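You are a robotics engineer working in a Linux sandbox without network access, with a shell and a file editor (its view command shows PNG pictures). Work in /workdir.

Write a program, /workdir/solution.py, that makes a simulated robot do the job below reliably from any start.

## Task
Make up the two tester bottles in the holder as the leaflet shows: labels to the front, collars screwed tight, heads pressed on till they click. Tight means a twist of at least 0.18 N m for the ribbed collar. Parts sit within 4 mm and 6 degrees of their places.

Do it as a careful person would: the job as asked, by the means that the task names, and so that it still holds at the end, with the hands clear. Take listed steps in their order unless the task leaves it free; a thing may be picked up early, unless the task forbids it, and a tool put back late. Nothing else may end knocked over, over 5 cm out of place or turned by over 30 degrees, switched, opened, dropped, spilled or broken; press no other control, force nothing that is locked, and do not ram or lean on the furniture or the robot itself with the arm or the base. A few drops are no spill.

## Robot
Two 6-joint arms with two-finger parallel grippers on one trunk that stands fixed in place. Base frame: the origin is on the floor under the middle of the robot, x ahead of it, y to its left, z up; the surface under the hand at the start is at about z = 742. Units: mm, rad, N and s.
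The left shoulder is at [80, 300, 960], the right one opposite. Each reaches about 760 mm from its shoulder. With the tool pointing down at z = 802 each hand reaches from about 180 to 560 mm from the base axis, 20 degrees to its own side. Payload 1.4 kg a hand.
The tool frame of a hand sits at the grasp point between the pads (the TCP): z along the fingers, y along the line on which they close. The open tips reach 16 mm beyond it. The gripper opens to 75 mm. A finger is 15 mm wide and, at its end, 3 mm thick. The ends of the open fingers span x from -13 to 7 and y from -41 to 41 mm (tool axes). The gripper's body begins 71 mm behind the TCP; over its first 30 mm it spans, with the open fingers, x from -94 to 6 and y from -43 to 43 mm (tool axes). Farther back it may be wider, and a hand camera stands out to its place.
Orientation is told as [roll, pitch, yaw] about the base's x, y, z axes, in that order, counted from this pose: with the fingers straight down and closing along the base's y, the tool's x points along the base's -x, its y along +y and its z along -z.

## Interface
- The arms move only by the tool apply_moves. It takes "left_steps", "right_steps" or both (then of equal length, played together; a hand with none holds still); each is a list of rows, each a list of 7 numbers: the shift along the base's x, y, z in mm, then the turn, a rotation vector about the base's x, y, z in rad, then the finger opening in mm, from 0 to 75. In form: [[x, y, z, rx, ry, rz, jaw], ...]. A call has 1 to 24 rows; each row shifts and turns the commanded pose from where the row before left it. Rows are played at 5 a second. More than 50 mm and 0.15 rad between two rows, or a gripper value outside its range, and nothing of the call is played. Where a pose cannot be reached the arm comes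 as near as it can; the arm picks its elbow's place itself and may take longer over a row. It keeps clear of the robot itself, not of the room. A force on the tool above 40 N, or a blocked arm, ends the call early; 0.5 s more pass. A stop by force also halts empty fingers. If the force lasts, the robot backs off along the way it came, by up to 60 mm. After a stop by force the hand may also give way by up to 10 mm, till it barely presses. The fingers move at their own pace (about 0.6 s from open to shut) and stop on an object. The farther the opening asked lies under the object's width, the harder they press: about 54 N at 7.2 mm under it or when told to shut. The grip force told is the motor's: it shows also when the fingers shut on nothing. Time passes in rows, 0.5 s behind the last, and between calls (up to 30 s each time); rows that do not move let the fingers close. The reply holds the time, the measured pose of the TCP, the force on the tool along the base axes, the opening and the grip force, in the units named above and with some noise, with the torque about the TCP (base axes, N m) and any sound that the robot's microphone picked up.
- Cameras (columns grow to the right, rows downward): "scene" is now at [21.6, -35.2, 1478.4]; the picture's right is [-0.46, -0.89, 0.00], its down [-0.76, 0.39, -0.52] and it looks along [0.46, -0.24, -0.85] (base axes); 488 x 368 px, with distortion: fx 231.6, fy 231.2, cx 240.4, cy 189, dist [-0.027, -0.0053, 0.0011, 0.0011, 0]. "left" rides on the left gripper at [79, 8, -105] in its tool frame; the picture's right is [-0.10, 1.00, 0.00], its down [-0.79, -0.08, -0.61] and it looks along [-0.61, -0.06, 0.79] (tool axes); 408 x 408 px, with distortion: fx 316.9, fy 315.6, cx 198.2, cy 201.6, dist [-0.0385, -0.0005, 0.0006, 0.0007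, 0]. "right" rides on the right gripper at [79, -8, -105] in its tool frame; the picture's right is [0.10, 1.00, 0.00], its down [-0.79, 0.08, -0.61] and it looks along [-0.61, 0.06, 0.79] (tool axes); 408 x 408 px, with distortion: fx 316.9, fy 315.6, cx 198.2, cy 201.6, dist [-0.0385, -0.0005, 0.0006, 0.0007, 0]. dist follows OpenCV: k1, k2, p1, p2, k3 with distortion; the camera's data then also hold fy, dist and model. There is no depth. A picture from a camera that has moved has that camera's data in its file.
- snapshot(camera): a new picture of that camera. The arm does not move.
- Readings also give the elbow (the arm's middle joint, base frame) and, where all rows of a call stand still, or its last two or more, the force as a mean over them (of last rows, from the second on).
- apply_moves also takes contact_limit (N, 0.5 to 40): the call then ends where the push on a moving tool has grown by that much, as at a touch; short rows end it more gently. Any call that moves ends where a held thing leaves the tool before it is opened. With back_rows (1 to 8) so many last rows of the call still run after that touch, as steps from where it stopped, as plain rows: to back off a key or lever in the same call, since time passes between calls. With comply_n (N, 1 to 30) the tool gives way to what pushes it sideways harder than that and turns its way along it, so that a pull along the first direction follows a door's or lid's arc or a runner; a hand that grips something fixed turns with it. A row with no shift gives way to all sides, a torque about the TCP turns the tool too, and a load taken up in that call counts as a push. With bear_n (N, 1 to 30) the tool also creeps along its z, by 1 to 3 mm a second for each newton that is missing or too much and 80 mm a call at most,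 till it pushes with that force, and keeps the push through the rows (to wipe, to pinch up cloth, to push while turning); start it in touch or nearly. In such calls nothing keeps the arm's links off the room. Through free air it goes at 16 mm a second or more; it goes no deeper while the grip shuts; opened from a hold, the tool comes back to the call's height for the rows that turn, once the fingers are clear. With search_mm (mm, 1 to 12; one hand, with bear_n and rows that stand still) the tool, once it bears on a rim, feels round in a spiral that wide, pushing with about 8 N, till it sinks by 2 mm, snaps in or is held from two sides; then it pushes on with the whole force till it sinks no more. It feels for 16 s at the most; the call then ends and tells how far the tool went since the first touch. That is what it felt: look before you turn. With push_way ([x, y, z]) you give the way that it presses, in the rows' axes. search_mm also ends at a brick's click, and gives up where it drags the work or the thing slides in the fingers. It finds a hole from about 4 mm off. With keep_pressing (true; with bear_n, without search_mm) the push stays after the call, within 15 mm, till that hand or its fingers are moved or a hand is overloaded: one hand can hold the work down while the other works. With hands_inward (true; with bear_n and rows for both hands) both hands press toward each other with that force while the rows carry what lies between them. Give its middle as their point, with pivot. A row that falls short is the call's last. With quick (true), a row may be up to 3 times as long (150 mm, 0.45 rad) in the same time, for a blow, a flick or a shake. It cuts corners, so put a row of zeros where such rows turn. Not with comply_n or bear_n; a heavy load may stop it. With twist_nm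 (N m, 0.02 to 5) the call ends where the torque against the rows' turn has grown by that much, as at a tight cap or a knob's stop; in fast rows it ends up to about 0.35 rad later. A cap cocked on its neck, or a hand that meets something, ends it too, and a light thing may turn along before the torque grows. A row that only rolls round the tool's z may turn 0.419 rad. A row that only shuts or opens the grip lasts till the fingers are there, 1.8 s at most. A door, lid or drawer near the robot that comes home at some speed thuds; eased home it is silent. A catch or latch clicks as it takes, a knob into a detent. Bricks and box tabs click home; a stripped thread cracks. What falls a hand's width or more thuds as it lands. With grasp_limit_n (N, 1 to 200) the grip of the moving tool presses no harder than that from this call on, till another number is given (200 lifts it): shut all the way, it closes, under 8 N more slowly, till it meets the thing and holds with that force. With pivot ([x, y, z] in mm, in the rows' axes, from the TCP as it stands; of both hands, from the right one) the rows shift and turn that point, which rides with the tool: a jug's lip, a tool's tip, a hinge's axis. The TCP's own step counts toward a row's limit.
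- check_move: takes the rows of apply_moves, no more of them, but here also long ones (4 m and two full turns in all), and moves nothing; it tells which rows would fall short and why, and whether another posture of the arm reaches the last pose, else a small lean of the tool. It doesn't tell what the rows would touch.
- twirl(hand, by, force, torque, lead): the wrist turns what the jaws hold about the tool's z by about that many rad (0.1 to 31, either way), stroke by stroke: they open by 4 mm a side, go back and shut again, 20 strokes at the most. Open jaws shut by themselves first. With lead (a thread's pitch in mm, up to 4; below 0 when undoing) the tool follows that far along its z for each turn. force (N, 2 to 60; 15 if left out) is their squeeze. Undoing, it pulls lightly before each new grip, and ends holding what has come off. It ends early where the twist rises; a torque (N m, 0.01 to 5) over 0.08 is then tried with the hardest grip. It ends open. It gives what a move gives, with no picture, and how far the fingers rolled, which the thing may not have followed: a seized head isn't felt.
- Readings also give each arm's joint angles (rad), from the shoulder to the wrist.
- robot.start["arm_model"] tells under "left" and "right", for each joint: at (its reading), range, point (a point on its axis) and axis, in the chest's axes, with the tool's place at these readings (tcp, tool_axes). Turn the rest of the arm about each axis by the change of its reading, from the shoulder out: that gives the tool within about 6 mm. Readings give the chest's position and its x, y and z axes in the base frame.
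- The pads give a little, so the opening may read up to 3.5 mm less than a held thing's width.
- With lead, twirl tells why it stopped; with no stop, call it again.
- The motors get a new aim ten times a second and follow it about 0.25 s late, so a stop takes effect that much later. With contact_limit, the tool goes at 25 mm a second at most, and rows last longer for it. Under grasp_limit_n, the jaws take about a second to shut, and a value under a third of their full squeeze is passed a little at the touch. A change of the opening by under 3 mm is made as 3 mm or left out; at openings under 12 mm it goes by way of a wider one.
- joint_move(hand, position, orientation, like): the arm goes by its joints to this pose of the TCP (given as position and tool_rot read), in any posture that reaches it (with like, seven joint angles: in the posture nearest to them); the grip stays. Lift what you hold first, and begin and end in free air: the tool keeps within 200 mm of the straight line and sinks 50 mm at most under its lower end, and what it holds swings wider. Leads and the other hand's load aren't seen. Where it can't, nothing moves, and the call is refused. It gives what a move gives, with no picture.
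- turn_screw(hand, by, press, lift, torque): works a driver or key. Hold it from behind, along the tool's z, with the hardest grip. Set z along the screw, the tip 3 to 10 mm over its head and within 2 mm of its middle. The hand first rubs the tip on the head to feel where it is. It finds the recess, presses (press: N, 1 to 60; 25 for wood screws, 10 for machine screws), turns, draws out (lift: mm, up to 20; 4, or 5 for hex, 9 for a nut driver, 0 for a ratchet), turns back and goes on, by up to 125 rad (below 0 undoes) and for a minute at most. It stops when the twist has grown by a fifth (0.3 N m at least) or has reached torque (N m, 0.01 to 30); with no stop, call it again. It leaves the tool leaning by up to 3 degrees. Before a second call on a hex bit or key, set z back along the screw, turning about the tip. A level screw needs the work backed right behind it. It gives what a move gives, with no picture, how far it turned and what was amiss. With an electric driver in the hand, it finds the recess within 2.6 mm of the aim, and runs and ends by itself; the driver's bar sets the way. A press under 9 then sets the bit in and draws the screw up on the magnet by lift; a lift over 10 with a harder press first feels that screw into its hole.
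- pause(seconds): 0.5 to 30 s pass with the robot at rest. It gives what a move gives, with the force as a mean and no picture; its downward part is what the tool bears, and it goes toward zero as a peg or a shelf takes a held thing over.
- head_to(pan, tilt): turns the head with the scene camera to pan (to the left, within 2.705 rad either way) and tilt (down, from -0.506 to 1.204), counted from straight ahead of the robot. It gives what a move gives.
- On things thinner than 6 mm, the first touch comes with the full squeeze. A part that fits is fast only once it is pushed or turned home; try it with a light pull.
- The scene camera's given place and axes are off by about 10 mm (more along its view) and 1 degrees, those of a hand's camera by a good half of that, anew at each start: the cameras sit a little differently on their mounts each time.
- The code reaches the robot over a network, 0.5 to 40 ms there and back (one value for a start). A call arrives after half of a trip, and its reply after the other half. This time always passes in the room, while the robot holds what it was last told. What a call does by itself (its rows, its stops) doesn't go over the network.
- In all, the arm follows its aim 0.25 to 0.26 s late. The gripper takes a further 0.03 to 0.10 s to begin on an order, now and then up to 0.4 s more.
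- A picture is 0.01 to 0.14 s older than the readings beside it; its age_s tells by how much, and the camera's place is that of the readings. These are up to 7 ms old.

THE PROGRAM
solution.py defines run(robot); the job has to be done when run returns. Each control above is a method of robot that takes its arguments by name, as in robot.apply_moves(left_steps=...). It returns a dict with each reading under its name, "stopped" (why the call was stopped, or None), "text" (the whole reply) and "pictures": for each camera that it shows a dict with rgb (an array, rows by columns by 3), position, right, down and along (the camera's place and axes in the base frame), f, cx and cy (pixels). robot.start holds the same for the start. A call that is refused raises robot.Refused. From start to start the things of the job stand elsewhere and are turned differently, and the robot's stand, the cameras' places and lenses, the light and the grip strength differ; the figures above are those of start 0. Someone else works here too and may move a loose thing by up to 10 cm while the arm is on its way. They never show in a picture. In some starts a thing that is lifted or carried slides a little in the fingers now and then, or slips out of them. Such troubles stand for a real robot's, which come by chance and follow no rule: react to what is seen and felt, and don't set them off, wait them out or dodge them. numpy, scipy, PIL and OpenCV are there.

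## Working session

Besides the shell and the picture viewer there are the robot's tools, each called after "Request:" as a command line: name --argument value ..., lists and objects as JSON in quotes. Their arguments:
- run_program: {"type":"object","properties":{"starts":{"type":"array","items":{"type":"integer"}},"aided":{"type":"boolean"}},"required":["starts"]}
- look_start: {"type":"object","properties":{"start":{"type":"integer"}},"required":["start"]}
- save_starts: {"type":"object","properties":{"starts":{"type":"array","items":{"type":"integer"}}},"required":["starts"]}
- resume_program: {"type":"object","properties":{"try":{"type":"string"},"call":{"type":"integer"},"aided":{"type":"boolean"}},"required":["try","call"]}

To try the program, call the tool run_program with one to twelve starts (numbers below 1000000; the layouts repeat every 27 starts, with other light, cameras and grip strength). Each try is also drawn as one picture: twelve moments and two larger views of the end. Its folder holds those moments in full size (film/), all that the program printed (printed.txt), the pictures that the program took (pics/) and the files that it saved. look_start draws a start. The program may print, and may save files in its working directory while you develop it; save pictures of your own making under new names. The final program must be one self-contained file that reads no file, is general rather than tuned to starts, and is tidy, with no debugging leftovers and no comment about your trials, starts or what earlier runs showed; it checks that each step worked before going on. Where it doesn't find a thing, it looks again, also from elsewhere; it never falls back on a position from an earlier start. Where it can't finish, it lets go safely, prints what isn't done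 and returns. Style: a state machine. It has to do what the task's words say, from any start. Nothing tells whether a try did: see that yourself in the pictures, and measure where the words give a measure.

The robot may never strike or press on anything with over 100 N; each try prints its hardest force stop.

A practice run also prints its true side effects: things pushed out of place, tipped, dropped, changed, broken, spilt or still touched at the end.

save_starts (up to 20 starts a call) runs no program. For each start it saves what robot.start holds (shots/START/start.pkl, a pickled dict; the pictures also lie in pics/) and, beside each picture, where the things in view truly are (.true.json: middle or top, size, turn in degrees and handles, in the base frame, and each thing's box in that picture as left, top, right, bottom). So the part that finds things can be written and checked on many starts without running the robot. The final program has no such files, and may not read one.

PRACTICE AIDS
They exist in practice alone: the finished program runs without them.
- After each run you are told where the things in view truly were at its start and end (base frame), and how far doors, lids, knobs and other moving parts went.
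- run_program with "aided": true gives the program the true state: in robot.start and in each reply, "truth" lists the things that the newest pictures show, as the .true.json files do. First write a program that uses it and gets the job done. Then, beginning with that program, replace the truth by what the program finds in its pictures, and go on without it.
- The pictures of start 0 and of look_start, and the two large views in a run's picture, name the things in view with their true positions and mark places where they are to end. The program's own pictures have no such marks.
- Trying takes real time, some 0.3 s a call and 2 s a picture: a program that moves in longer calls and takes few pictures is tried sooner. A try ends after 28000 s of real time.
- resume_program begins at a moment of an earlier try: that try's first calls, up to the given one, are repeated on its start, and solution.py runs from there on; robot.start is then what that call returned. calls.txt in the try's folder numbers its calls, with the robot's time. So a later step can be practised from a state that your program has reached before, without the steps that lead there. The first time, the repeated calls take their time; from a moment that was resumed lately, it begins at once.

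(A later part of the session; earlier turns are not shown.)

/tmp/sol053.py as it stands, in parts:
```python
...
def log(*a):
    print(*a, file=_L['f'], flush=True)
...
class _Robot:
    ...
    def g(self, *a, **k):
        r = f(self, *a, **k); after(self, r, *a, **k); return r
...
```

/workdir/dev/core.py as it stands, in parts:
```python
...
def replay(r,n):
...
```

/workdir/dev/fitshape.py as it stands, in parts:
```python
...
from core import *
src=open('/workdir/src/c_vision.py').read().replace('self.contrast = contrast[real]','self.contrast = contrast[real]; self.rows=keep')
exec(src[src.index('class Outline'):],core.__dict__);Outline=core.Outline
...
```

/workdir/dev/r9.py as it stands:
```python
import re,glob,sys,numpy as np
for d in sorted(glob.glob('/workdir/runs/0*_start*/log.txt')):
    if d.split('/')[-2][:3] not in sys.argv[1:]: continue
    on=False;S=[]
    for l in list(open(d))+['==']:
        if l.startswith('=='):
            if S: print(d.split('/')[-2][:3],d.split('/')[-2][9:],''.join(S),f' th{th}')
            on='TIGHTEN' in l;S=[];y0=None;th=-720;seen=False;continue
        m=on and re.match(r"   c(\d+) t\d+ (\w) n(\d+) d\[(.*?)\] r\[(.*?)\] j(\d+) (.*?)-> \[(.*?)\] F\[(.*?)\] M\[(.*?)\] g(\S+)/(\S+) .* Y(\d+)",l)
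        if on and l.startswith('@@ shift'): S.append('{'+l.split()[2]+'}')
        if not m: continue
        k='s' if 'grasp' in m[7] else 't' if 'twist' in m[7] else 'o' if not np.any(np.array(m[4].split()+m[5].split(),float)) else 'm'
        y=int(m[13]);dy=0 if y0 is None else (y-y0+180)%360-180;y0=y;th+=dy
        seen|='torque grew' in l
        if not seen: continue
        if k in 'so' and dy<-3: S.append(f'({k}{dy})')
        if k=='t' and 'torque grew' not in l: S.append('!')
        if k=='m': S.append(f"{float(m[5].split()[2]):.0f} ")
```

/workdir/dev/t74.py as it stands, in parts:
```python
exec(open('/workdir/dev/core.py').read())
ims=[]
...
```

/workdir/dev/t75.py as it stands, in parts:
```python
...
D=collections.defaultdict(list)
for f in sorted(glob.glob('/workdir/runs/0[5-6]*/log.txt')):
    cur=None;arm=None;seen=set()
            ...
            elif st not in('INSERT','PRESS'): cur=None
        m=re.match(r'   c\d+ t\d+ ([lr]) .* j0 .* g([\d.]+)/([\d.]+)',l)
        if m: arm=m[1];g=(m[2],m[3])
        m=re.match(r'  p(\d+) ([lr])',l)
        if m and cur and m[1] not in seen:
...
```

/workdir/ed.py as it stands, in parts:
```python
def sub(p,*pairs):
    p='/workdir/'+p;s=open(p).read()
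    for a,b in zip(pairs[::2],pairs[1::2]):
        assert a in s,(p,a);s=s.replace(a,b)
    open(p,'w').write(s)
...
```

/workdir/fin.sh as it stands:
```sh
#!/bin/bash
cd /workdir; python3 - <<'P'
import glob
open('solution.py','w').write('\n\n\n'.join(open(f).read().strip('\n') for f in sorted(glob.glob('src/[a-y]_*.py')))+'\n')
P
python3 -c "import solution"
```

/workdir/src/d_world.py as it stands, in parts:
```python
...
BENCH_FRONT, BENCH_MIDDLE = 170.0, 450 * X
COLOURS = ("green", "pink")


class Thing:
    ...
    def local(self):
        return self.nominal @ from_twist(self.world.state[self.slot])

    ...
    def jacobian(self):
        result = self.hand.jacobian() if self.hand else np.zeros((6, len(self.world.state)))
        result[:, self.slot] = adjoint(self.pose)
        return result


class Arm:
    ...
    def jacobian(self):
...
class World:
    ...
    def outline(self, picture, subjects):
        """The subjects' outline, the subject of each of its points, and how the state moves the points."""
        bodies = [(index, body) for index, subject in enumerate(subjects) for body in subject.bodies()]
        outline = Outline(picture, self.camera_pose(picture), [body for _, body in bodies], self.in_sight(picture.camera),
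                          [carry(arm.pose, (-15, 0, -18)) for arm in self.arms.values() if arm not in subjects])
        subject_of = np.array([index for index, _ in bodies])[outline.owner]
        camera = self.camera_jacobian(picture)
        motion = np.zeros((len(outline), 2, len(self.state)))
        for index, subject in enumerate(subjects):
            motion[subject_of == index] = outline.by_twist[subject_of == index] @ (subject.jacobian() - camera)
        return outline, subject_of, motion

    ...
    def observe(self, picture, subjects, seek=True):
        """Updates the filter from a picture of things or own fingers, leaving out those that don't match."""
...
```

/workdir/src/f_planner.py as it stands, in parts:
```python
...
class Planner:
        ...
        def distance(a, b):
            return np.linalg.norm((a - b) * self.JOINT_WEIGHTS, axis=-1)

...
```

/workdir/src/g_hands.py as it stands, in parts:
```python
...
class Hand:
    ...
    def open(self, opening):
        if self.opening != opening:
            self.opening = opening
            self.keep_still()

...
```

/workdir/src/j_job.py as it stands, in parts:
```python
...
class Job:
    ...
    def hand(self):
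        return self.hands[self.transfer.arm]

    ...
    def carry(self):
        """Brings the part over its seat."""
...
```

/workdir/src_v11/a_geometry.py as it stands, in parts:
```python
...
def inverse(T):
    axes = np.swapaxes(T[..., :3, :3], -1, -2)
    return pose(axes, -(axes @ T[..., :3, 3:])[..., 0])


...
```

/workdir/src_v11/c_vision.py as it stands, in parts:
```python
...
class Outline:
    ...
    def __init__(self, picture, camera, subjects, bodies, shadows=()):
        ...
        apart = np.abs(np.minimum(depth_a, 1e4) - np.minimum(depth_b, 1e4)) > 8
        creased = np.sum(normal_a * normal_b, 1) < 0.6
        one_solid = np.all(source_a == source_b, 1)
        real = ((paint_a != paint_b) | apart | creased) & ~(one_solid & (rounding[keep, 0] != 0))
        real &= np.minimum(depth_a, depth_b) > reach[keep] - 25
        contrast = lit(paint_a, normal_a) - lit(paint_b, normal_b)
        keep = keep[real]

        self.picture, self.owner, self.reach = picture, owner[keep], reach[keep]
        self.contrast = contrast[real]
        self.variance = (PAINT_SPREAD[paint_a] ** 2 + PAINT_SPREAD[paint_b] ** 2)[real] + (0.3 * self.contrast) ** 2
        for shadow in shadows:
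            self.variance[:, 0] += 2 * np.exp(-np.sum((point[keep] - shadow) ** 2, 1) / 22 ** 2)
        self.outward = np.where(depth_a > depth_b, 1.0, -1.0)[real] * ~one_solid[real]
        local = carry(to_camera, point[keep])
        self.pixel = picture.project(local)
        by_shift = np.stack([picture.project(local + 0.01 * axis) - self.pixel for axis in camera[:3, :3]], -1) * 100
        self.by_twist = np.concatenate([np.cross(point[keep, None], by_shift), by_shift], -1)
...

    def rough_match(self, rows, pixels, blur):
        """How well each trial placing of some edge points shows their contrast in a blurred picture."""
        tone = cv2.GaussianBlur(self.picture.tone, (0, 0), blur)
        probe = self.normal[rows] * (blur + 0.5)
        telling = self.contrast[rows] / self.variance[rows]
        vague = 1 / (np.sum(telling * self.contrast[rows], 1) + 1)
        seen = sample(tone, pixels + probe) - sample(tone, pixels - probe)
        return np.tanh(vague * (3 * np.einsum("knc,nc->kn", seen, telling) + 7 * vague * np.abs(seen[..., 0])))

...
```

```bash
cd /workdir && PYTHONPATH=. python3 - <<'E'
from ed import *
sub('src/c_vision.py',
'''        self.picture, self.owner, self.reach = picture, owner[keep], reach[keep]
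''','''        self.picture, self.owner, self.point, self.reach = picture, owner[keep], point[keep], reach[keep]
''',
'''    def rough_match(self, rows, pixels, blur):
''','''    def squeeze(self, rows, tool, share):
        """Draws some points toward the plane between a tool's fingers by a share of their distance."""
        moves = -share * np.outer(carry(inverse(tool), self.point[rows])[:, 1], tool[:3, 1])
        self.pixel[rows] += np.einsum("nij,nj->ni", self.by_twist[rows, :, 3:], moves)

    def rough_match(self, rows, pixels, blur):
''')
sub('src/d_world.py',
'''            motion[subject_of == index] = outline.by_twist[subject_of == index] @ (subject.jacobian() - camera)
''','''            rows = subject_of == index
            motion[rows] = outline.by_twist[rows] @ (subject.jacobian() - camera)
            if subject in self.bottles and subject.hand:
                outline.squeeze(rows, subject.hand.pose, BOTTLE_GIVE)
''',
'''COLOURS = ("green", "pink")
''','''COLOURS = ("green", "pink")
BOTTLE_GIVE = 0.07  # the share by which a bottle gets narrower between the fingers
''')
E
cat > dev/t76.py <<'E'
exec(open('/workdir/dev/core.py').read())
import re,multiprocessing as mp
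cases=[]
for f in sorted(glob.glob('/workdir/runs/0[5-6]*/log.txt')):
    r=f.split('/')[-2].replace('start','');want=False;arm=None
    for l in open(f):
        if l.startswith('=='): want=bool(re.match(r'== CARRY step[01] ',l))
        m=re.match(r'   c\d+ t\d+ ([lr]) .* j0 .* g([\d.]+)/([\d.]+)',l)
        if m: arm=m[1];g=(m[2],m[3])
        m=re.match(r'  p(\d+) ([lr])',l)
        if m and want and m[2]==arm:
            want=False;cases.append((r,int(m[1]),g))
def go(c):
    global BOTTLE_GIVE
    o=[]
    for BOTTLE_GIVE in (0,.02,.035,.05,.065,.08):
        job,pic=replay(*c[:2]);w=job.world;b=job.step.part
        o.append(round(100*w.observe(pic,[t for t in w.things[1:] if t.known])[b].share))
    return c,round(np.degrees(np.arccos(abs(b.local[1,1])))),o
with mp.Pool(2) as p: R=p.map(go,cases)
for r in sorted(R,key=lambda r:r[1]): print(*r)
print(np.mean([r[2] for r in R],0))
E
python3 dev/t76.py
```

```text
('054_236', 23, ('22.1', '23.2')) 0 [80, 78, 83, 88, 86, 83]
('061_317', 23, ('21.8', '21.6')) 0 [70, 72, 81, 84, 85, 80]
('061_318', 40, ('21.8', '23.1')) 0 [66, 74, 80, 87, 86, 80]
('054_237', 38, ('21.6', '23.0')) 4 [68, 77, 80, 87, 91, 88]
('061_321', 40, ('22.2', '21.5')) 4 [73, 85, 90, 90, 88, 82]
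('054_230', 42, ('21.8', '21.2')) 10 [69, 77, 84, 89, 87, 79]
('054_234', 23, ('21.4', '22.6')) 10 [74, 79, 80, 86, 86, 85]
('054_236', 42, ('21.6', '21.7')) 10 [80, 76, 83, 89, 88, 84]
('059_309', 38, ('21.8', '22.3')) 10 [67, 79, 84, 88, 86, 82]
('061_312', 73, ('21.8', '20.9')) 10 [76, 76, 82, 86, 84, 80]
('061_315', 23, ('21.7', '23.4')) 10 [82, 78, 85, 88, 87, 83]
('061_317', 40, ('21.5', '20.3')) 10 [63, 73, 79, 85, 86, 84]
('065_312', 2, ('21.8', '20.8')) 10 [61, 73, 81, 85, 85, 78]
('054_231', 23, ('21.6', '21.0')) 18 [70, 75, 84, 85, 82, 75]
('054_237', 23, ('21.0', '24.4')) 18 [70, 72, 81, 89, 91, 89]
('054_9118', 23, ('21.2', '21.7')) 18 [68, 77, 84, 89, 90, 84]
('059_309', 23, ('21.4', '20.7')) 18 [72, 79, 88, 89, 79, 76]
('054_235', 23, ('21.3', '23.1')) 19 [71, 77, 86, 89, 88, 83]
('061_309', 23, ('21.4', '21.1')) 19 [75, 78, 88, 89, 82, 76]
('061_312', 23, ('21.4', '20.9')) 19 [72, 74, 81, 84, 86, 81]
('061_316', 23, ('21.1', '21.0')) 19 [68, 75, 80, 87, 87, 80]
('061_318', 23, ('21.1', '23.1')) 19 [71, 76, 80, 89, 88, 76]
('061_320', 23, ('21.3', '21.7')) 19 [74, 77, 86, 90, 83, 73]
('061_321', 23, ('21.6', '21.0')) 19 [75, 84, 88, 90, 87, 81]
('054_234', 42, ('21.1', '24.4')) 20 [75, 83, 80, 85, 88, 88]
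('061_315', 42, ('21.3', '21.2')) 20 [71, 81, 88, 89, 89, 82]
('061_314', 38, ('21.7', '22.1')) 25 [75, 78, 86, 87, 82, 78]
('054_229', 23, ('22.1', '22.0')) 28 [73, 81, 87, 87, 77, 74]
('054_229', 40, ('22.1', '22.2')) 29 [78, 81, 89, 90, 86, 78]
('054_230', 23, ('22.0', '20.6')) 29 [75, 77, 83, 86, 83, 74]
('054_232', 42, ('22.2', '20.3')) 29 [71, 78, 84, 85, 81, 72]
('061_313', 38, ('22.0', '21.7')) 29 [72, 81, 87, 88, 88, 78]
('054_233', 38, ('21.9', '20.8')) 30 [74, 75, 78, 84, 83, 78]
('061_308', 56, ('21.6', '21.4')) 30 [73, 77, 77, 85, 86, 81]
('062_309', 15, ('22.1', '22.4')) 30 [72, 76, 86, 87, 83, 78]
('054_221', 38, ('22.1', '22.2')) 39 [70, 77, 83, 79, 75, 69]
('054_233', 23, ('21.9', '21.5')) 39 [77, 76, 85, 87, 87, 79]
('054_221', 23, ('22.1', '21.4')) 40 [72, 75, 82, 82, 81, 76]
('061_314', 23, ('22.0', '21.5')) 40 [72, 72, 81, 85, 84, 75]
('054_223', 23, ('21.3', '22.5')) 49 [80, 82, 89, 90, 89, 83]
('054_223', 40, ('21.6', '22.0')) 49 [78, 83, 86, 88, 84, 83]
('064_308', 7, ('21.6', '21.4')) 59 [79, 82, 90, 90, 91, 87]
('061_319', 23, ('21.9', '22.9')) 67 [80, 83, 85, 85, 82, 78]
('054_231', 38, ('22.1', '20.9')) 68 [82, 88, 91, 91, 91, 89]
('054_9118', 45, ('22.0', '23.4')) 69 [79, 87, 88, 87, 85, 78]
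('061_313', 23, ('22.0', '22.3')) 69 [78, 86, 88, 87, 85, 80]
('054_232', 23, ('22.2', '21.9')) 70 [75, 84, 84, 82, 81, 77]
('054_235', 40, ('22.1', '22.7')) 70 [83, 86, 86, 82, 81, 77]
('061_312', 38, ('22.1', '21.7')) 70 [84, 83, 84, 88, 93, 95]
('061_316', 42, ('21.8', '22.1')) 70 [81, 82, 86, 85, 82, 80]
('061_319', 51, ('21.9', '23.8')) 79 [81, 85, 88, 87, 84, 80]
('061_320', 46, ('21.6', '22.7')) 81 [85, 87, 87, 87, 85, 81]
('054_231', 53, ('21.3', '21.4')) 90 [78, 78, 78, 75, 73, 68]
('061_308', 23, ('21.3', '21.4')) 90 [76, 82, 86, 85, 84, 80]
('061_312', 53, ('21.1', '21.8')) 90 [81, 81, 80, 79, 76, 69]
[74.45 79.05 84.18 86.47 84.85 79.76]
```

```bash
cd /workdir && sed -i 's/^BOTTLE_GIVE = 0.07/BOTTLE_GIVE = 0.05/' src/d_world.py && cat > dev/t77.py <<'E'
exec(open('/workdir/dev/core.py').read())
import re,multiprocessing as mp
cases=[]
for f in sorted(glob.glob('/workdir/runs/061*/log.txt')):
    r=f.split('/')[-2].replace('start','');want=False;arm=None
    for l in open(f):
        if l.startswith('=='): want=re.match(r'== CARRY step([2-9]) ',l)
        m=re.match(r'   c\d+ t\d+ ([lr]) .* j0 .* g([\d.]+)/([\d.]+)',l)
        if m: arm=m[1];g=(m[2],m[3])
        m=re.match(r'  p(\d+) ([lr])',l)
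        if m and want and m[2]==arm:
            cases.append((r,int(m[1]),int(want[1])//2));want=False
def go(c):
    global BOTTLE_GIVE
    o=[]
    for BOTTLE_GIVE in (-.02,0,.02,.05,.08):
        job,pic=replay(*c[:2]);w=job.world;b=job.step.part;w.bottles=[b]
        o.append(round(100*w.observe(pic,[t for t in w.things[1:] if t.known])[b].share))
    return c,o
with mp.Pool(2) as p: R=p.map(go,cases)
for k in range(1,5): print(k,np.mean([r[1] for r in R if r[0][2]==k],0))
E
python3 dev/t77.py; ./mk.sh; rm -rf src_v11; cp -r src src_v11
```

```text
1 [80.44 82.94 82.28 75.33 67.61]
2 [83.33 85.67 86.94 82.67 78.17]
3 [82.22 85.67 85.06 81.78 81.11]
4 [81.   84.28 84.78 80.89 74.44]
```

Request:
run_program --starts '[322,323,324,325,326,327,328,329,330,331,332,333]' --aided true

```text
start 322: the program ran to its end; ended at 770 s after 566 calls; force stops 0; side effects: none; picture: runs/066_start322/film.png
truly, at the start (base frame, mm): green bottle middle [534.0, 226.0, 827.0], turned 3.0 degrees; green neck ring middle [501.0, 359.0, 753.0], turned 104.0 degrees; pump middle [594.0, -184.0, 852.0], turned -89.0 degrees; pink bottle middle [560.0, 326.0, 827.0], turned -96.0 degrees; pink neck ring middle [454.0, 242.0, 753.0], turned 26.0 degrees; pump middle [595.0, -254.0, 852.0], turned -89.0 degrees; ribbed collar middle [505.0, -142.0, 757.0], turned -89.0 degrees; pump head middle [494.0, -244.0, 758.0], turned -89.0 degrees; ribbed collar middle [506.0, -194.0, 757.0], turned -89.0 degrees; pump head middle [494.0, -294.0, 758.0], turned -89.0 degrees; bottle board middle [514.0, 281.0, 743.0], turned -96.0 degrees
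truly, at the end (base frame, mm): green bottle middle [517.0, 85.0, 831.0], turned -89.0 degrees; green neck ring middle [516.0, 84.0, 885.0], turned 72.0 degrees; pump middle [517.0, 85.0, 856.0], turned -59.0 degrees; pink bottle middle [518.0, -15.0, 831.0], turned -89.0 degrees; pink neck ring middle [517.0, -15.0, 885.0], turned -32.0 degrees; pump middle [519.0, -15.0, 856.0], turned -64.0 degrees; ribbed collar middle [518.0, -15.0, 906.0], turned -92.0 degrees; pump head middle [504.0, 85.0, 950.0], turned -89.0 degrees; ribbed collar middle [517.0, 85.0, 906.0], turned -149.0 degrees; pump head middle [506.0, -15.0, 950.0], turned -89.0 degrees
Both testers are made up.

start 323: the program ran to its end; ended at 836 s after 597 calls; force stops 0; side effects: none; picture: runs/066_start323/film.png
truly, at the start (base frame, mm): green bottle middle [552.0, 47.0, 834.0], turned -104.0 degrees; green neck ring middle [444.0, 165.0, 757.0], turned 83.0 degrees; pump middle [459.0, -357.0, 859.0], turned -104.0 degrees; pink bottle middle [581.0, 157.0, 834.0], turned -33.0 degrees; pink neck ring middle [458.0, 94.0, 760.0], turned -171.0 degrees; pump middle [442.0, -425.0, 859.0], turned -104.0 degrees; ribbed collar middle [369.0, -274.0, 764.0], turned 1.0 degrees; pump head middle [346.0, -390.0, 765.0], turned -104.0 degrees; ribbed collar middle [371.0, -345.0, 764.0], turned -104.0 degrees; pump head middle [332.0, -460.0, 765.0], turned 61.0 degrees; pump board middle [404.0, -380.0, 830.0], turned -104.0 degrees; bottle holder middle [437.0, -125.0, 772.0], turned -104.0 degrees; bottle board middle [525.0, 105.0, 750.0], turned -104.0 degrees
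truly, at the end (base frame, mm): green bottle middle [453.0, -78.0, 838.0], turned -104.0 degrees; green neck ring middle [452.0, -77.0, 892.0], turned 80.0 degrees; pump middle [453.0, -78.0, 863.0], turned -20.0 degrees; pink bottle middle [429.0, -174.0, 838.0], turned -104.0 degrees; pink neck ring middle [429.0, -173.0, 892.0], turned 168.0 degrees; pump middle [429.0, -175.0, 863.0], turned -71.0 degrees; ribbed collar middle [453.0, -78.0, 913.0], turned 17.0 degrees; pump head middle [417.0, -172.0, 957.0], turned -104.0 degrees; ribbed collar middle [429.0, -174.0, 913.0], turned -148.0 degrees; pump head middle [441.0, -75.0, 957.0], turned -104.0 degrees; pump board middle [404.0, -380.0, 830.0], turned -104.0 degrees; teal t-shirt middle [566.0, -636.0, 774.0], its own corners (two of the hem, then the upper outer ends) [[623.0, -669.0, 748.0], [616.0, -577.0, 748.0], [594.0, -544.0, 747.0], [589.0, -727.0, 747.0]], the middle of its top edge [475.0, -591.0, 748.0], 20% lying open
Both testers are made up.

start 324: the program ran to its end; ended at 804 s after 560 calls; force stops 0; side effects: none; picture: runs/066_start324/film.png
truly, at the start (base frame, mm): green bottle middle [530.0, -23.0, 835.0], turned 27.0 degrees; green neck ring middle [397.0, 76.0, 757.0], turned -99.0 degrees; pump middle [417.0, -440.0, 859.0], turned -104.0 degrees; pink bottle middle [531.0, 63.0, 835.0], turned -104.0 degrees; pink neck ring middle [371.0, -28.0, 757.0], turned 112.0 degrees; pump middle [400.0, -508.0, 859.0], turned -104.0 degrees; ribbed collar middle [342.0, -377.0, 765.0], turned -104.0 degrees; pump head middle [305.0, -473.0, 766.0], turned -104.0 degrees; ribbed collar middle [329.0, -428.0, 765.0], turned -104.0 degrees; pump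 head middle [293.0, -522.0, 766.0], turned -104.0 degrees; pump board middle [362.0, -462.0, 831.0], turned -104.0 degrees; bottle holder middle [393.0, -207.0, 773.0], turned -104.0 degrees; bottle board middle [480.0, 23.0, 751.0], turned -104.0 degrees
truly, at the end (base frame, mm): green bottle middle [410.0, -160.0, 839.0], turned -105.0 degrees; green neck ring middle [409.0, -161.0, 893.0], turned -64.0 degrees; pump middle [410.0, -161.0, 863.0], turned -50.0 degrees; pink bottle middle [386.0, -257.0, 839.0], turned -104.0 degrees; pink neck ring middle [385.0, -257.0, 893.0], turned 109.0 degrees; pump middle [386.0, -257.0, 863.0], turned -43.0 degrees; ribbed collar middle [410.0, -160.0, 914.0], turned -62.0 degrees; pump head middle [398.0, -158.0, 958.0], turned -104.0 degrees; ribbed collar middle [386.0, -257.0, 914.0], turned -38.0 degrees; pump head middle [373.0, -253.0, 957.0], turned -104.0 degrees; pump board middle [362.0, -462.0, 831.0], turned -104.0 degrees; bottle holder middle [393.0, -207.0, 773.0], turned -104.0 degrees
Both testers are made up.

start 325: the program ran to its end; ended at 761 s after 541 calls; force stops 0; side effects: none; picture: runs/066_start325/film.png
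truly, at the start (base frame, mm): green bottle middle [578.0, 166.0, 827.0], turned -107.0 degrees; green neck ring middle [472.0, 256.0, 751.0], turned -87.0 degrees; pump middle [498.0, -234.0, 852.0], turned -102.0 degrees; pink bottle middle [608.0, 261.0, 827.0], turned -107.0 degrees; pink neck ring middle [524.0, 217.0, 753.0], turned 19.0 degrees; pump middle [483.0, -303.0, 852.0], turned -102.0 degrees; ribbed collar middle [426.0, -142.0, 756.0], turned -21.0 degrees; pump head middle [387.0, -271.0, 758.0], turned -102.0 degrees; ribbed collar middle [410.0, -225.0, 757.0], turned -102.0 degrees; pump head middle [376.0, -320.0, 758.0], turned -102.0 degrees; pump board middle [444.0, -259.0, 823.0], turned -102.0 degrees
truly, at the end (base frame, mm): green bottle middle [481.0, 45.0, 831.0], turned -103.0 degrees; green neck ring middle [481.0, 45.0, 885.0], turned -120.0 degrees; pump middle [482.0, 44.0, 856.0], turned -73.0 degrees; pink bottle middle [461.0, -53.0, 831.0], turned -102.0 degrees; pink neck ring middle [459.0, -53.0, 885.0], turned 5.0 degrees; pump middle [462.0, -54.0, 856.0], turned -66.0 degrees; ribbed collar middle [461.0, -53.0, 906.0], turned -69.0 degrees; pump head middle [469.0, 47.0, 950.0], turned -103.0 degrees; ribbed collar middle [482.0, 45.0, 906.0], turned -72.0 degrees; pump head middle [449.0, -51.0, 950.0], turned -102.0 degrees; pump board middle [444.0, -259.0, 823.0], turned -102.0 degrees
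Both testers are made up.

start 326: the program ran to its end; ended at 850 s after 580 calls; force stops 0; side effects: none; picture: runs/066_start326/film.png
truly, at the start (base frame, mm): green bottle middle [524.0, 74.0, 819.0], turned -97.0 degrees; green neck ring middle [427.0, 152.0, 745.0], turned -75.0 degrees; pump middle [465.0, -324.0, 844.0], turned -100.0 degrees; pink bottle middle [558.0, 203.0, 819.0], turned -174.0 degrees; pink neck ring middle [410.0, 77.0, 745.0], turned -163.0 degrees; pump middle [453.0, -393.0, 844.0], turned -100.0 degrees; ribbed collar middle [386.0, -266.0, 749.0], turned -100.0 degrees; pump head middle [375.0, -382.0, 748.0], turned 78.0 degrees; ribbed collar middle [377.0, -318.0, 749.0], turned -100.0 degrees; pump head middle [346.0, -414.0, 750.0], turned -100.0 degrees; pump board middle [412.0, -350.0, 815.0], turned -100.0 degrees; bottle holder middle [427.0, -94.0, 757.0], turned -100.0 degrees; bottle board middle [490.0, 129.0, 735.0], turned -97.0 degrees
truly, at the end (base frame, mm): green bottle middle [440.0, -46.0, 823.0], turned -101.0 degrees; green neck ring middle [441.0, -46.0, 877.0], turned -117.0 degrees; pump middle [441.0, -46.0, 848.0], turned -67.0 degrees; pink bottle middle [422.0, -144.0, 823.0], turned -100.0 degrees; pink neck ring middle [422.0, -142.0, 877.0], turned -174.0 degrees; pump middle [423.0, -144.0, 848.0], turned -67.0 degrees; ribbed collar middle [423.0, -144.0, 898.0], turned -105.0 degrees; pump head middle [410.0, -142.0, 942.0], turned -99.0 degrees; ribbed collar middle [440.0, -46.0, 898.0], turned -130.0 degrees; pump head middle [428.0, -44.0, 942.0], turned -100.0 degrees; pump board middle [412.0, -350.0, 815.0], turned -100.0 degrees
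Both testers are made up.

start 327: the program ran to its end; ended at 793 s after 555 calls; force stops 0; side effects: none; picture: runs/066_start327/film.png
truly, at the start (base frame, mm): green bottle middle [513.0, 99.0, 823.0], turned -90.0 degrees; green neck ring middle [457.0, 159.0, 749.0], turned 156.0 degrees; pump middle [523.0, -308.0, 848.0], turned -90.0 degrees; pink bottle middle [513.0, 199.0, 823.0], turned -90.0 degrees; pink neck ring middle [415.0, 93.0, 749.0], turned -1.0 degrees; pump middle [522.0, -378.0, 848.0], turned -90.0 degrees; ribbed collar middle [435.0, -264.0, 753.0], turned -90.0 degrees; pump head middle [422.0, -366.0, 754.0], turned -90.0 degrees; ribbed collar middle [435.0, -316.0, 753.0], turned -90.0 degrees; pump head middle [421.0, -416.0, 754.0], turned -90.0 degrees; pump board middle [475.0, -343.0, 819.0], turned -90.0 degrees; bottle board middle [473.0, 149.0, 739.0], turned -90.0 degrees; bottle holder middle [443.0, -83.0, 761.0], turned -89.0 degrees
truly, at the end (base frame, mm): green bottle middle [446.0, -33.0, 827.0], turned -89.0 degrees; green neck ring middle [445.0, -32.0, 881.0], turned 129.0 degrees; pump middle [447.0, -33.0, 852.0], turned -47.0 degrees; pink bottle middle [449.0, -134.0, 827.0], turned -89.0 degrees; pink neck ring middle [448.0, -134.0, 881.0], turned -25.0 degrees; pump middle [449.0, -134.0, 852.0], turned -45.0 degrees; ribbed collar middle [449.0, -134.0, 902.0], turned -80.0 degrees; pump head middle [434.0, -33.0, 946.0], turned -89.0 degrees; ribbed collar middle [446.0, -33.0, 902.0], turned -130.0 degrees; pump head middle [436.0, -135.0, 946.0], turned -88.0 degrees; pump board middle [475.0, -343.0, 819.0], turned -90.0 degrees
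Both testers are made up.

start 328: the program ran to its end; ended at 807 s after 601 calls; force stops 0; side effects: none; picture: runs/066_start328/film.png
truly, at the start (base frame, mm): green bottle middle [517.0, 233.0, 819.0], turned -98.0 degrees; green neck ring middle [592.0, 375.0, 737.0], turned -10.0 degrees; pump middle [508.0, -159.0, 844.0], turned -92.0 degrees; pink bottle middle [504.0, 359.0, 819.0], turned -87.0 degrees; pink neck ring middle [447.0, 383.0, 745.0], turned -13.0 degrees; pump middle [505.0, -229.0, 844.0], turned -92.0 degrees; ribbed collar middle [441.0, -89.0, 749.0], turned -141.0 degrees; pump head middle [405.0, -214.0, 750.0], turned -92.0 degrees; ribbed collar middle [420.0, -165.0, 749.0], turned -92.0 degrees; pump head middle [403.0, -264.0, 750.0], turned -92.0 degrees; bottle board middle [467.0, 307.0, 735.0], turned -87.0 degrees; pump board middle [459.0, -192.0, 815.0], turned -92.0 degrees
truly, at the end (base frame, mm): green bottle middle [444.0, 114.0, 823.0], turned -92.0 degrees; green neck ring middle [444.0, 113.0, 877.0], turned -42.0 degrees; pump middle [445.0, 113.0, 848.0], turned -64.0 degrees; pink bottle middle [441.0, 13.0, 823.0], turned -92.0 degrees; pink neck ring middle [441.0, 12.0, 877.0], turned -40.0 degrees; pump middle [441.0, 13.0, 848.0], turned -50.0 degrees; ribbed collar middle [444.0, 114.0, 898.0], turned -145.0 degrees; pump head middle [432.0, 114.0, 942.0], turned -91.0 degrees; ribbed collar middle [441.0, 13.0, 898.0], turned -84.0 degrees; pump head middle [428.0, 13.0, 942.0], turned -91.0 degrees; bottle board middle [467.0, 307.0, 735.0], turned -87.0 degrees
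Both testers are made up.

start 329: the program ran to its end; ended at 881 s after 603 calls; force stops 1, the hardest at 40 N; side effects: none; picture: runs/066_start329/film.png
truly, at the start (base frame, mm): green bottle middle [518.0, 7.0, 822.0], turned -99.0 degrees; green neck ring middle [589.0, 35.0, 740.0], turned 28.0 degrees; pink bottle middle [533.0, 106.0, 822.0], turned -99.0 degrees; pink neck ring middle [405.0, 110.0, 745.0], turned 148.0 degrees; pump middle [453.0, -474.0, 847.0], turned -99.0 degrees; ribbed collar middle [383.0, -349.0, 752.0], turned -99.0 degrees; pump head middle [355.0, -448.0, 753.0], turned -99.0 degrees; ribbed collar middle [376.0, -400.0, 752.0], turned -99.0 degrees; pump head middle [348.0, -497.0, 753.0], turned -99.0 degrees; bottle holder middle [420.0, -175.0, 760.0], turned -99.0 degrees; pump board middle [411.0, -432.0, 818.0], turned -99.0 degrees; bottle board middle [486.0, 62.0, 738.0], turned -99.0 degrees
truly, at the end (base frame, mm): green bottle middle [432.0, -127.0, 826.0], turned -100.0 degrees; green neck ring middle [433.0, -126.0, 880.0], turned -19.0 degrees; pump middle [433.0, -127.0, 851.0], turned -33.0 degrees; pink bottle middle [417.0, -225.0, 826.0], turned -99.0 degrees; pink neck ring middle [416.0, -224.0, 880.0], turned 127.0 degrees; pump middle [417.0, -225.0, 851.0], turned -61.0 degrees; ribbed collar middle [417.0, -225.0, 901.0], turned -96.0 degrees; pump head middle [420.0, -125.0, 945.0], turned -100.0 degrees; ribbed collar middle [432.0, -127.0, 901.0], turned -138.0 degrees; pump head middle [404.0, -223.0, 945.0], turned -98.0 degrees; pump board middle [411.0, -432.0, 818.0], turned -99.0 degrees
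collar for the green bottle: the right arm stopped in row 1 (right hand): the force on the tool passed its limit at 40 N (the readings are from after the stop); the commanded pose is now the measured one
head for the green bottle: the right arm stopped in row 11 (right hand): the held thing left the tool; the commanded pose is now the measured one
Both testers are made up.

start 330: the program ran to its end; ended at 809 s after 595 calls; force stops 0; side effects: none; picture: runs/066_start330/film.png
truly, at the start (base frame, mm): green bottle middle [579.0, 113.0, 831.0], turned -106.0 degrees; green neck ring middle [490.0, 258.0, 756.0], turned 74.0 degrees; pink bottle middle [606.0, 209.0, 831.0], turned -106.0 degrees; pink neck ring middle [546.0, 184.0, 757.0], turned -108.0 degrees; pump middle [485.0, -352.0, 856.0], turned -104.0 degrees; ribbed collar middle [415.0, -222.0, 761.0], turned 71.0 degrees; pump head middle [389.0, -317.0, 762.0], turned -104.0 degrees; ribbed collar middle [414.0, -271.0, 761.0], turned -104.0 degrees; pump head middle [377.0, -365.0, 762.0], turned -104.0 degrees; pump board middle [447.0, -306.0, 827.0], turned -104.0 degrees; bottle holder middle [479.0, -51.0, 769.0], turned -104.0 degrees; bottle board middle [554.0, 171.0, 747.0], turned -106.0 degrees
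truly, at the end (base frame, mm): green bottle middle [495.0, -4.0, 835.0], turned -104.0 degrees; green neck ring middle [494.0, -5.0, 889.0], turned 22.0 degrees; pump middle [496.0, -4.0, 860.0], turned -57.0 degrees; pink bottle middle [471.0, -102.0, 835.0], turned -104.0 degrees; pink neck ring middle [470.0, -101.0, 889.0], turned -153.0 degrees; pump middle [472.0, -101.0, 860.0], turned -59.0 degrees; ribbed collar middle [495.0, -4.0, 910.0], turned 74.0 degrees; pump head middle [483.0, -1.0, 954.0], turned -104.0 degrees; ribbed collar middle [471.0, -102.0, 910.0], turned -158.0 degrees; pump head middle [459.0, -98.0, 954.0], turned -104.0 degrees; pump board middle [447.0, -306.0, 827.0], turned -104.0 degrees
Both testers are made up.

start 331: the program ran to its end; ended at 840 s after 617 calls; force stops 0; side effects: none; picture: runs/066_start331/film.png
truly, at the start (base frame, mm): green bottle middle [517.0, -28.0, 834.0], turned -110.0 degrees; green neck ring middle [439.0, 117.0, 759.0], turned 18.0 degrees; pump middle [421.0, -430.0, 859.0], turned -104.0 degrees; pink bottle middle [552.0, 66.0, 834.0], turned -110.0 degrees; pink neck ring middle [441.0, -22.0, 760.0], turned -74.0 degrees; pump middle [404.0, -498.0, 859.0], turned -104.0 degrees; ribbed collar middle [346.0, -367.0, 764.0], turned -104.0 degrees; pump head middle [321.0, -468.0, 765.0], turned -83.0 degrees; ribbed collar middle [334.0, -417.0, 764.0], turned -104.0 degrees; pump head middle [297.0, -511.0, 765.0], turned -104.0 degrees; bottle holder middle [398.0, -197.0, 772.0], turned -104.0 degrees; pump board middle [366.0, -452.0, 830.0], turned -104.0 degrees; bottle board middle [497.0, 33.0, 750.0], turned -110.0 degrees
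truly, at the end (base frame, mm): green bottle middle [415.0, -150.0, 838.0], turned -104.0 degrees; green neck ring middle [415.0, -150.0, 892.0], turned 19.0 degrees; pump middle [416.0, -149.0, 863.0], turned -52.0 degrees; pink bottle middle [391.0, -247.0, 838.0], turned -105.0 degrees; pink neck ring middle [391.0, -247.0, 892.0], turned -117.0 degrees; pump middle [392.0, -247.0, 863.0], turned -75.0 degrees; ribbed collar middle [415.0, -150.0, 913.0], turned -50.0 degrees; pump head middle [403.0, -146.0, 957.0], turned -104.0 degrees; ribbed collar middle [391.0, -247.0, 913.0], turned -39.0 degrees; pump head middle [379.0, -243.0, 957.0], turned -106.0 degrees; pump board middle [366.0, -452.0, 830.0], turned -104.0 degrees
Both testers are made up.

start 332: the program ran to its end; ended at 748 s after 550 calls; force stops 0; side effects: none; picture: runs/066_start332/film.png
truly, at the start (base frame, mm): green bottle middle [541.0, 99.0, 832.0], turned -76.0 degrees; green neck ring middle [408.0, 175.0, 757.0], turned -86.0 degrees; pump middle [520.0, -314.0, 857.0], turned -94.0 degrees; pink bottle middle [531.0, 203.0, 832.0], turned -92.0 degrees; pink neck ring middle [403.0, 103.0, 756.0], turned 174.0 degrees; pump middle [516.0, -384.0, 857.0], turned -94.0 degrees; ribbed collar middle [451.0, -264.0, 762.0], turned 24.0 degrees; pump head middle [416.0, -366.0, 763.0], turned -94.0 degrees; ribbed collar middle [432.0, -317.0, 762.0], turned -94.0 degrees; pump head middle [412.0, -416.0, 763.0], turned -94.0 degrees; bottle board middle [490.0, 155.0, 748.0], turned -92.0 degrees; pump board middle [470.0, -346.0, 828.0], turned -94.0 degrees
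truly, at the end (base frame, mm): green bottle middle [457.0, -40.0, 836.0], turned -92.0 degrees; green neck ring middle [456.0, -40.0, 890.0], turned -76.0 degrees; pump middle [457.0, -40.0, 861.0], turned -70.0 degrees; pink bottle middle [453.0, -139.0, 836.0], turned -92.0 degrees; pink neck ring middle [454.0, -140.0, 890.0], turned 161.0 degrees; pump middle [453.0, -140.0, 861.0], turned -52.0 degrees; ribbed collar middle [457.0, -40.0, 911.0], turned 66.0 degrees; pump head middle [444.0, -39.0, 955.0], turned -92.0 degrees; ribbed collar middle [453.0, -139.0, 911.0], turned -26.0 degrees; pump head middle [440.0, -139.0, 955.0], turned -92.0 degrees; pump board middle [470.0, -346.0, 828.0], turned -94.0 degrees
Both testers are made up.

start 333: the program ran to its end; ended at 769 s after 575 calls; force stops 0; side effects: none; picture: runs/066_start333/film.png
truly, at the start (base frame, mm): green bottle middle [527.0, 227.0, 833.0], turned 18.0 degrees; green neck ring middle [493.0, 358.0, 759.0], turned -84.0 degrees; pump middle [537.0, -184.0, 857.0], turned -92.0 degrees; pink bottle middle [551.0, 331.0, 833.0], turned -92.0 degrees; pink neck ring middle [616.0, 202.0, 751.0], turned -133.0 degrees; pump middle [534.0, -254.0, 857.0], turned -92.0 degrees; ribbed collar middle [471.0, -129.0, 763.0], turned -159.0 degrees; pump head middle [434.0, -238.0, 764.0], turned -92.0 degrees; ribbed collar middle [449.0, -189.0, 763.0], turned -92.0 degrees; pump head middle [432.0, -288.0, 764.0], turned -92.0 degrees; bottle board middle [509.0, 283.0, 749.0], turned -92.0 degrees; pump board middle [488.0, -217.0, 829.0], turned -92.0 degrees
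truly, at the end (base frame, mm): green bottle middle [475.0, 89.0, 837.0], turned -92.0 degrees; green neck ring middle [474.0, 88.0, 891.0], turned -128.0 degrees; pump middle [475.0, 89.0, 861.0], turned -61.0 degrees; pink bottle middle [471.0, -11.0, 837.0], turned -92.0 degrees; pink neck ring middle [470.0, -11.0, 891.0], turned -159.0 degrees; pump middle [471.0, -10.0, 861.0], turned -68.0 degrees; ribbed collar middle [475.0, 89.0, 912.0], turned -172.0 degrees; pump head middle [462.0, 90.0, 956.0], turned -94.0 degrees; ribbed collar middle [471.0, -11.0, 912.0], turned -80.0 degrees; pump head middle [458.0, -10.0, 956.0], turned -93.0 degrees; bottle board middle [509.0, 283.0, 749.0], turned -92.0 degrees
Both testers are made up.
```

```bash
cd /workdir; python3 dev/r9.py 066; grep -n -B8 -A6 "passed its limit" runs/066_start329/log.txt | cut -c1-260 | head -40; cat dev/e18.py
```

```text
066 322 82 13 3 7 13 1 7 {0.6}-0   th37
066 322 (o-6)77 (s-13)17 3 2 {0.6}0   th16
066 323 78 (s-7)4 1 (s-7)5 2 (s-17)(o-33)21 30 (s-12)11 5 2 {0.2}-1   th16
066 323 79 2 2 {1.4}3 {0.7}-0   th18
066 324 81 (o-20)3 31 (s-4)1 7 1 {0.7}-1   th22
066 324 (o-25)81 24 (s-16)(o-16)16 18 2 2 (s-9)8 (s-24)31 1 2 {0.4}-0   th16
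066 325 78 (s-12)17 2 1 {0.1}-0   th14
066 325 78 8 10 3 3 {0.5}-0   th22
066 326 80 2 1 {0.8}1 {0.1}-0   th20
066 326 84 3 8 1 2 22 2 4 {1.4}3 {0.4}-0   th42
066 327 77 2 1 {0.5}-0   th15
066 327 83 (o-22)8 (s-11)28 (s-9)10 16 1 2 {0.5}-0   th19
066 328 82 9 10 7 0 3 {2.4}1 {0.6}-0   th33
066 328 80 2 (o-16)1 20 (s-7)9 (s-11)6 4 {0.6}0   th14
066 329 80 (s-8)7 (s-9)9 4   th9
066 329 45 (s-8)3 4 6 (s-7)3 (s-15)14 4 7 (s-11){0.4}-0   th-701
066 329 86 20 3 1 {0.2}-0   th21
066 330 92 4 (s-5)(o-13)1 18 2 2 {0.6}0   th15
066 330 (o-25)78 28 (s-5)6 6 8 (s-8)4 10 11 3 11 {0.8}0   th29
066 331 91 (s-10)(o-16)14 23 (o-16)2 (s-5)19 2 21 1 2 {0.3}0   th18
066 331 79 (s-8)4 2 {0.6}-0   th13
066 332 80 3 2 {0.4}-0   th20
066 332 78 4 3 (s-6){0.5}-0   th12
066 333 82 (s-9)6 3 2 {0.6}-0   th17
066 333 82 3 1 {0.4}-0   th19
472-   c355 t484 r n3 d[0. 0. 0.] r[0. 0. 0.] j0 {'grasp_limit_n': 45} -> [ 433.6 -131.1  908.1] F[-2.4 -1.1 -1. ] M[-0.03, -0.05, 0.03] g30.4/39.8   Y31
473-   c356 t487 r n24 d[-2.5  0.6 -0.8] r[ -1.3   0.7 -44.5] j0 {'twist_nm': 0.38} -> [ 432.5 -132.2  907.9] F[-0.6  0.4 -0.9] M[0.0, 0.0, 0.06] g30.4/39.6 stopped in row 8 (right hand): the torque grew by the amount asked; th  Y40
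474-   c357 t488 r n2 d[0. 0. 0.] r[0. 0. 0.] j48  -> [ 432.2 -132.1  907.7] F[1.1 1.1 1.3] M[0.03, -0.01, 0.03] g48.3/0.0   Y40
475-   c358 t489 r n3 d[0.6 1.6 0.7] r[0.6 0.1 8.9] j48  -> [ 433.8 -130.2  909.3] F[-5.3 -1.7 -0.6] M[0.01, -0.03, -0.04] g48.3/0.0   Y40
476-   c359 t491 r n3 d[0. 0. 0.] r[0. 0. 0.] j0 {'grasp_limit_n': 45} -> [ 433.1 -130.1  909.3] F[1.5 0.3 0.6] M[-0.01, -0.01, 0.0] g30.1/39.1   Y40
477-   c360 t493 r n24 d[-2.3  0.2 -0.9] r[ -1.3   0.8 -44.5] j0 {'twist_nm': 0.38} -> [ 432.6 -130.3  909.3] F[-3.1 -0.9  0.2] M[0.04, -0.03, 0.03] g30.1/38.9 stopped in row 5 (right hand): the torque grew by the amount asked; th  Y40
478-   c361 t494 r n2 d[0. 0. 0.] r[0. 0. 0.] j48  -> [ 432.5 -130.   908.9] F[1.8 0.5 0.9] M[-0.01, -0.04, 0.07] g48.0/0.1   Y40
479-   c362 t495 r n2 d[ 0.5 -0.3 -0.7] r[-0.1 -0.   4.2] j48  -> [ 433.6 -130.6  908.5] F[-3.2 -0.7 -0.4] M[-0.01, -0.05, -0.05] g48.0/0.0   Y40
480:   c363 t496 r n3 d[0. 0. 0.] r[0. 0. 0.] j0 {'grasp_limit_n': 45} -> [ 434.4 -129.2  909.2] F[-1.  -0.8 -0.1] M[0.01, 0.04, 0.0] g30.1/17.9 stopped in row 1 (right hand): the force on the tool passed its limit   Y37
481:!! Trouble the right arm stopped in row 1 (right hand): the force on the tool passed its limit at 40 N (the readings are 
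482-== RECOVER step6 collar call363 cpu74
483-   c364 t497 l n2 d[0. 0. 0.] r[0. 0. 0.] j75  -> [ 224.6  498.3 1035.1] F[0.4 0.7 0.9] M[-0.02, -0.04, 0.0] g74.9/0.0  
484-   c365 t498 r n2 d[0. 0. 0.] r[0. 0. 0.] j0  -> [ 435.1 -129.4  909. ] F[ 0.   0.3 -0.5] M[-0.01, -0.03, 0.02] g31.4/39.3  
485-   c366 t500 r n2 d[0. 0. 0.] r[0. 0. 0.] j43  -> [ 435.1 -129.4  909. ] F[-0.3 -0.9  0.7] M[0.02, -0.01, 0.0] g43.2/0.0  
486-   c367 t501 r n5 d[ -1.2 -10.   43.6] r[ 0.1 -0.2  0. ] j43  -> [ 433.5 -139.8  952.6] F[-1.5  0.5 -1.3] M[-0.01, -0.01, -0.04] g43.2/0.0  
487-   c368 t506 r n20 d[-211.9 -362.3   84.2] r[  -6.2   10.2 -129.3] j43  -> [ 223.2 -502.8 1035.6] F[ 1.6 -2.1  1.4] M[0.04, 0.03, 0.02] g43.2/0.0  
def EXPERIMENT(job):
    w=job.world
    for h in job.hands.values(): h.opening=h.arm.gap; h.opening=min(h.opening,75); job.eyes.set_camera(h.arm)
    job.eyes.snapshot('scene')
    T={x['name']:x for x in _L['truth']}; a,b=(np.array(T[c+' bottle']['centre']) for c in COLOURS)
    H=shift((a+b)/2-w.bottles[0].shape.middle[2]*Z)@turn(Z,np.arctan2(-(a-b)[0],(a-b)[1]))@shift((-POCKET_X,0,-PLATE_TOP))
    w.put(w.table,shift(origin(H)*Z),spread(0,(0,0,1))); w.put(w.holder,H,spread((0,0,1),(1,1,.1)),w.table)
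    w.put(w.pump_board,H@shift((30,-256,0)),spread((0,0,4),(10,10,.1)),w.table)
    for s in job.steps: w.put(s.part,s.goal,spread((.2,.2,1),(.7,.7,.3)),s.base,frame=s.goal)
    job.eyes.look('scene')
    for i in (6,7):
        step=job.step=job.steps[i]; job.state=State.TIGHTEN
        al=shift(origin(step.goal))@step.hold.grips(range(10,41,10)).reshape(-1,4,4)
        al=al[np.abs(al[:,:3,1]@step.goal[:3,0])<.1]
        C={a:job.planner.handling_cost(a,al,0,step.hold,w.stack_on(step.base)) for a in job.hands}
        arm=min(C,key=lambda a:C[a].min()); hand=job.hands[arm]; g=inverse(step.goal)@al[C[arm].argmin()]
        g=turn(Z,np.arctan(g[0,1]/g[1,1]))@g
        mid=carry(w.holder.pose,80*Z)
        for aside,d in ((0,400),(-.5,280),(.5,280)): job.eyes.go_and_look(arm,mid,arm.bearing(mid)+aside,d,behind=[w.holder,*w.bottles])
        at=lambda d: step.goal@turn(Z,d*DEG)@g
        hand.open(step.hold.opening); hand.travel(backed_off(at(6),80)); job.eyes.look(arm.name); hand.move(backed_off(at(6),30)); job.eyes.look(arm.name); hand.move(at(6)); job.eyes.look(arm.name)
        hand.move(at(6)); Y=lambda:int(_yaw(hand.reply)[2:]); M=lambda:hand.reply[arm.name+'_moment'][2]
        y0,m0=Y(),M(); hand.shut(FIRM_GRIP); o=[]
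        for d in np.arange(6,-10.1,-1):
            hand.move(at(d),8); o.append(f"{M():.2f}@{(Y()-y0+180)%360-180}")
            if M()>.5: break
        print(COLOURS[i-6],'free',m0,'| Nm@deg',' '.join(o))
        hand.open(step.hold.opening); hand.move(at(0)); hand.move(backed_off(at(0),80)); hand.park()
_run=run
def run(robot):
    robot.start['pictures']={c:robot.snapshot(camera=c)['pictures'][c] for c in ('left','right')}
    _run(robot)
```

```bash
cd /workdir && ./fin.sh && wc solution.py && python3 -m pyflakes solution.py 2>&1 | head; awk 'length>135' solution.py; sed -n 1,30p solution.py; grep -n "open(\|pickle\|truth" solution.py | grep -v "\.open(\|def open"
```

```text
  2415  14532 127471 solution.py
python3.13: No module named pyflakes
        propped = length < 60 and any(fixture.known and -7 < self.edge_of(fixture, origin(at))[0] < 25 for fixture in self.floor_heights)
        able = able[self.gap_to(self.obstacles([part])[0], carry(places[able], part.shape.balls[:, :3]), part.shape.balls[:, 3], 40) > 30]
            cost += carry(stops, shape.middle)[:, 2] if attitudes is askew else 10 * tilt(stops) + carry(stops, shape.corners)[..., 2].min(1)
        return 15 + 3 * min(np.linalg.norm(self.world.doubt(fixture, self.arm, self.arm.pose)[3:]) for fixture in self.world.floor_heights)
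            resisted = hand.twist(shift(np.outer(heights - 0.7 * (proud > 0), Z)) @ step.goal @ grips, *(PROVING if withstood else SCREWING))
"""Makes up the two tester bottles: bottles, neck rings, pumps, collars, heads.

The arms' readings are some millimetres and degrees off, so one Kalman filter (World) holds the
errors of both arms and all cameras together with the pose of every thing. Each picture updates
it by matching the edges of the things' known shapes. Planner finds grips and free paths in that
world, and Job is the state machine that works through the leaflet and checks every step.
Units: mm, rad, N. Poses are 4 x 4 matrices, twists are (turn, shift).
"""
import collections
import contextlib
import functools
import itertools
from dataclasses import dataclass, replace
from enum import Enum, auto

import cv2
import numpy as np
from scipy.ndimage import gaussian_filter1d
from scipy.sparse.csgraph import dijkstra
from scipy.spatial import ConvexHull
from scipy.spatial.transform import Rotation

# ------------------------------------------------------------------------------------ geometry

DEG = np.pi / 180
X, Y, Z = np.eye(3)


def unit(v):
    return v / (np.linalg.norm(v, axis=-1, keepdims=True) + 1e-12)
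```

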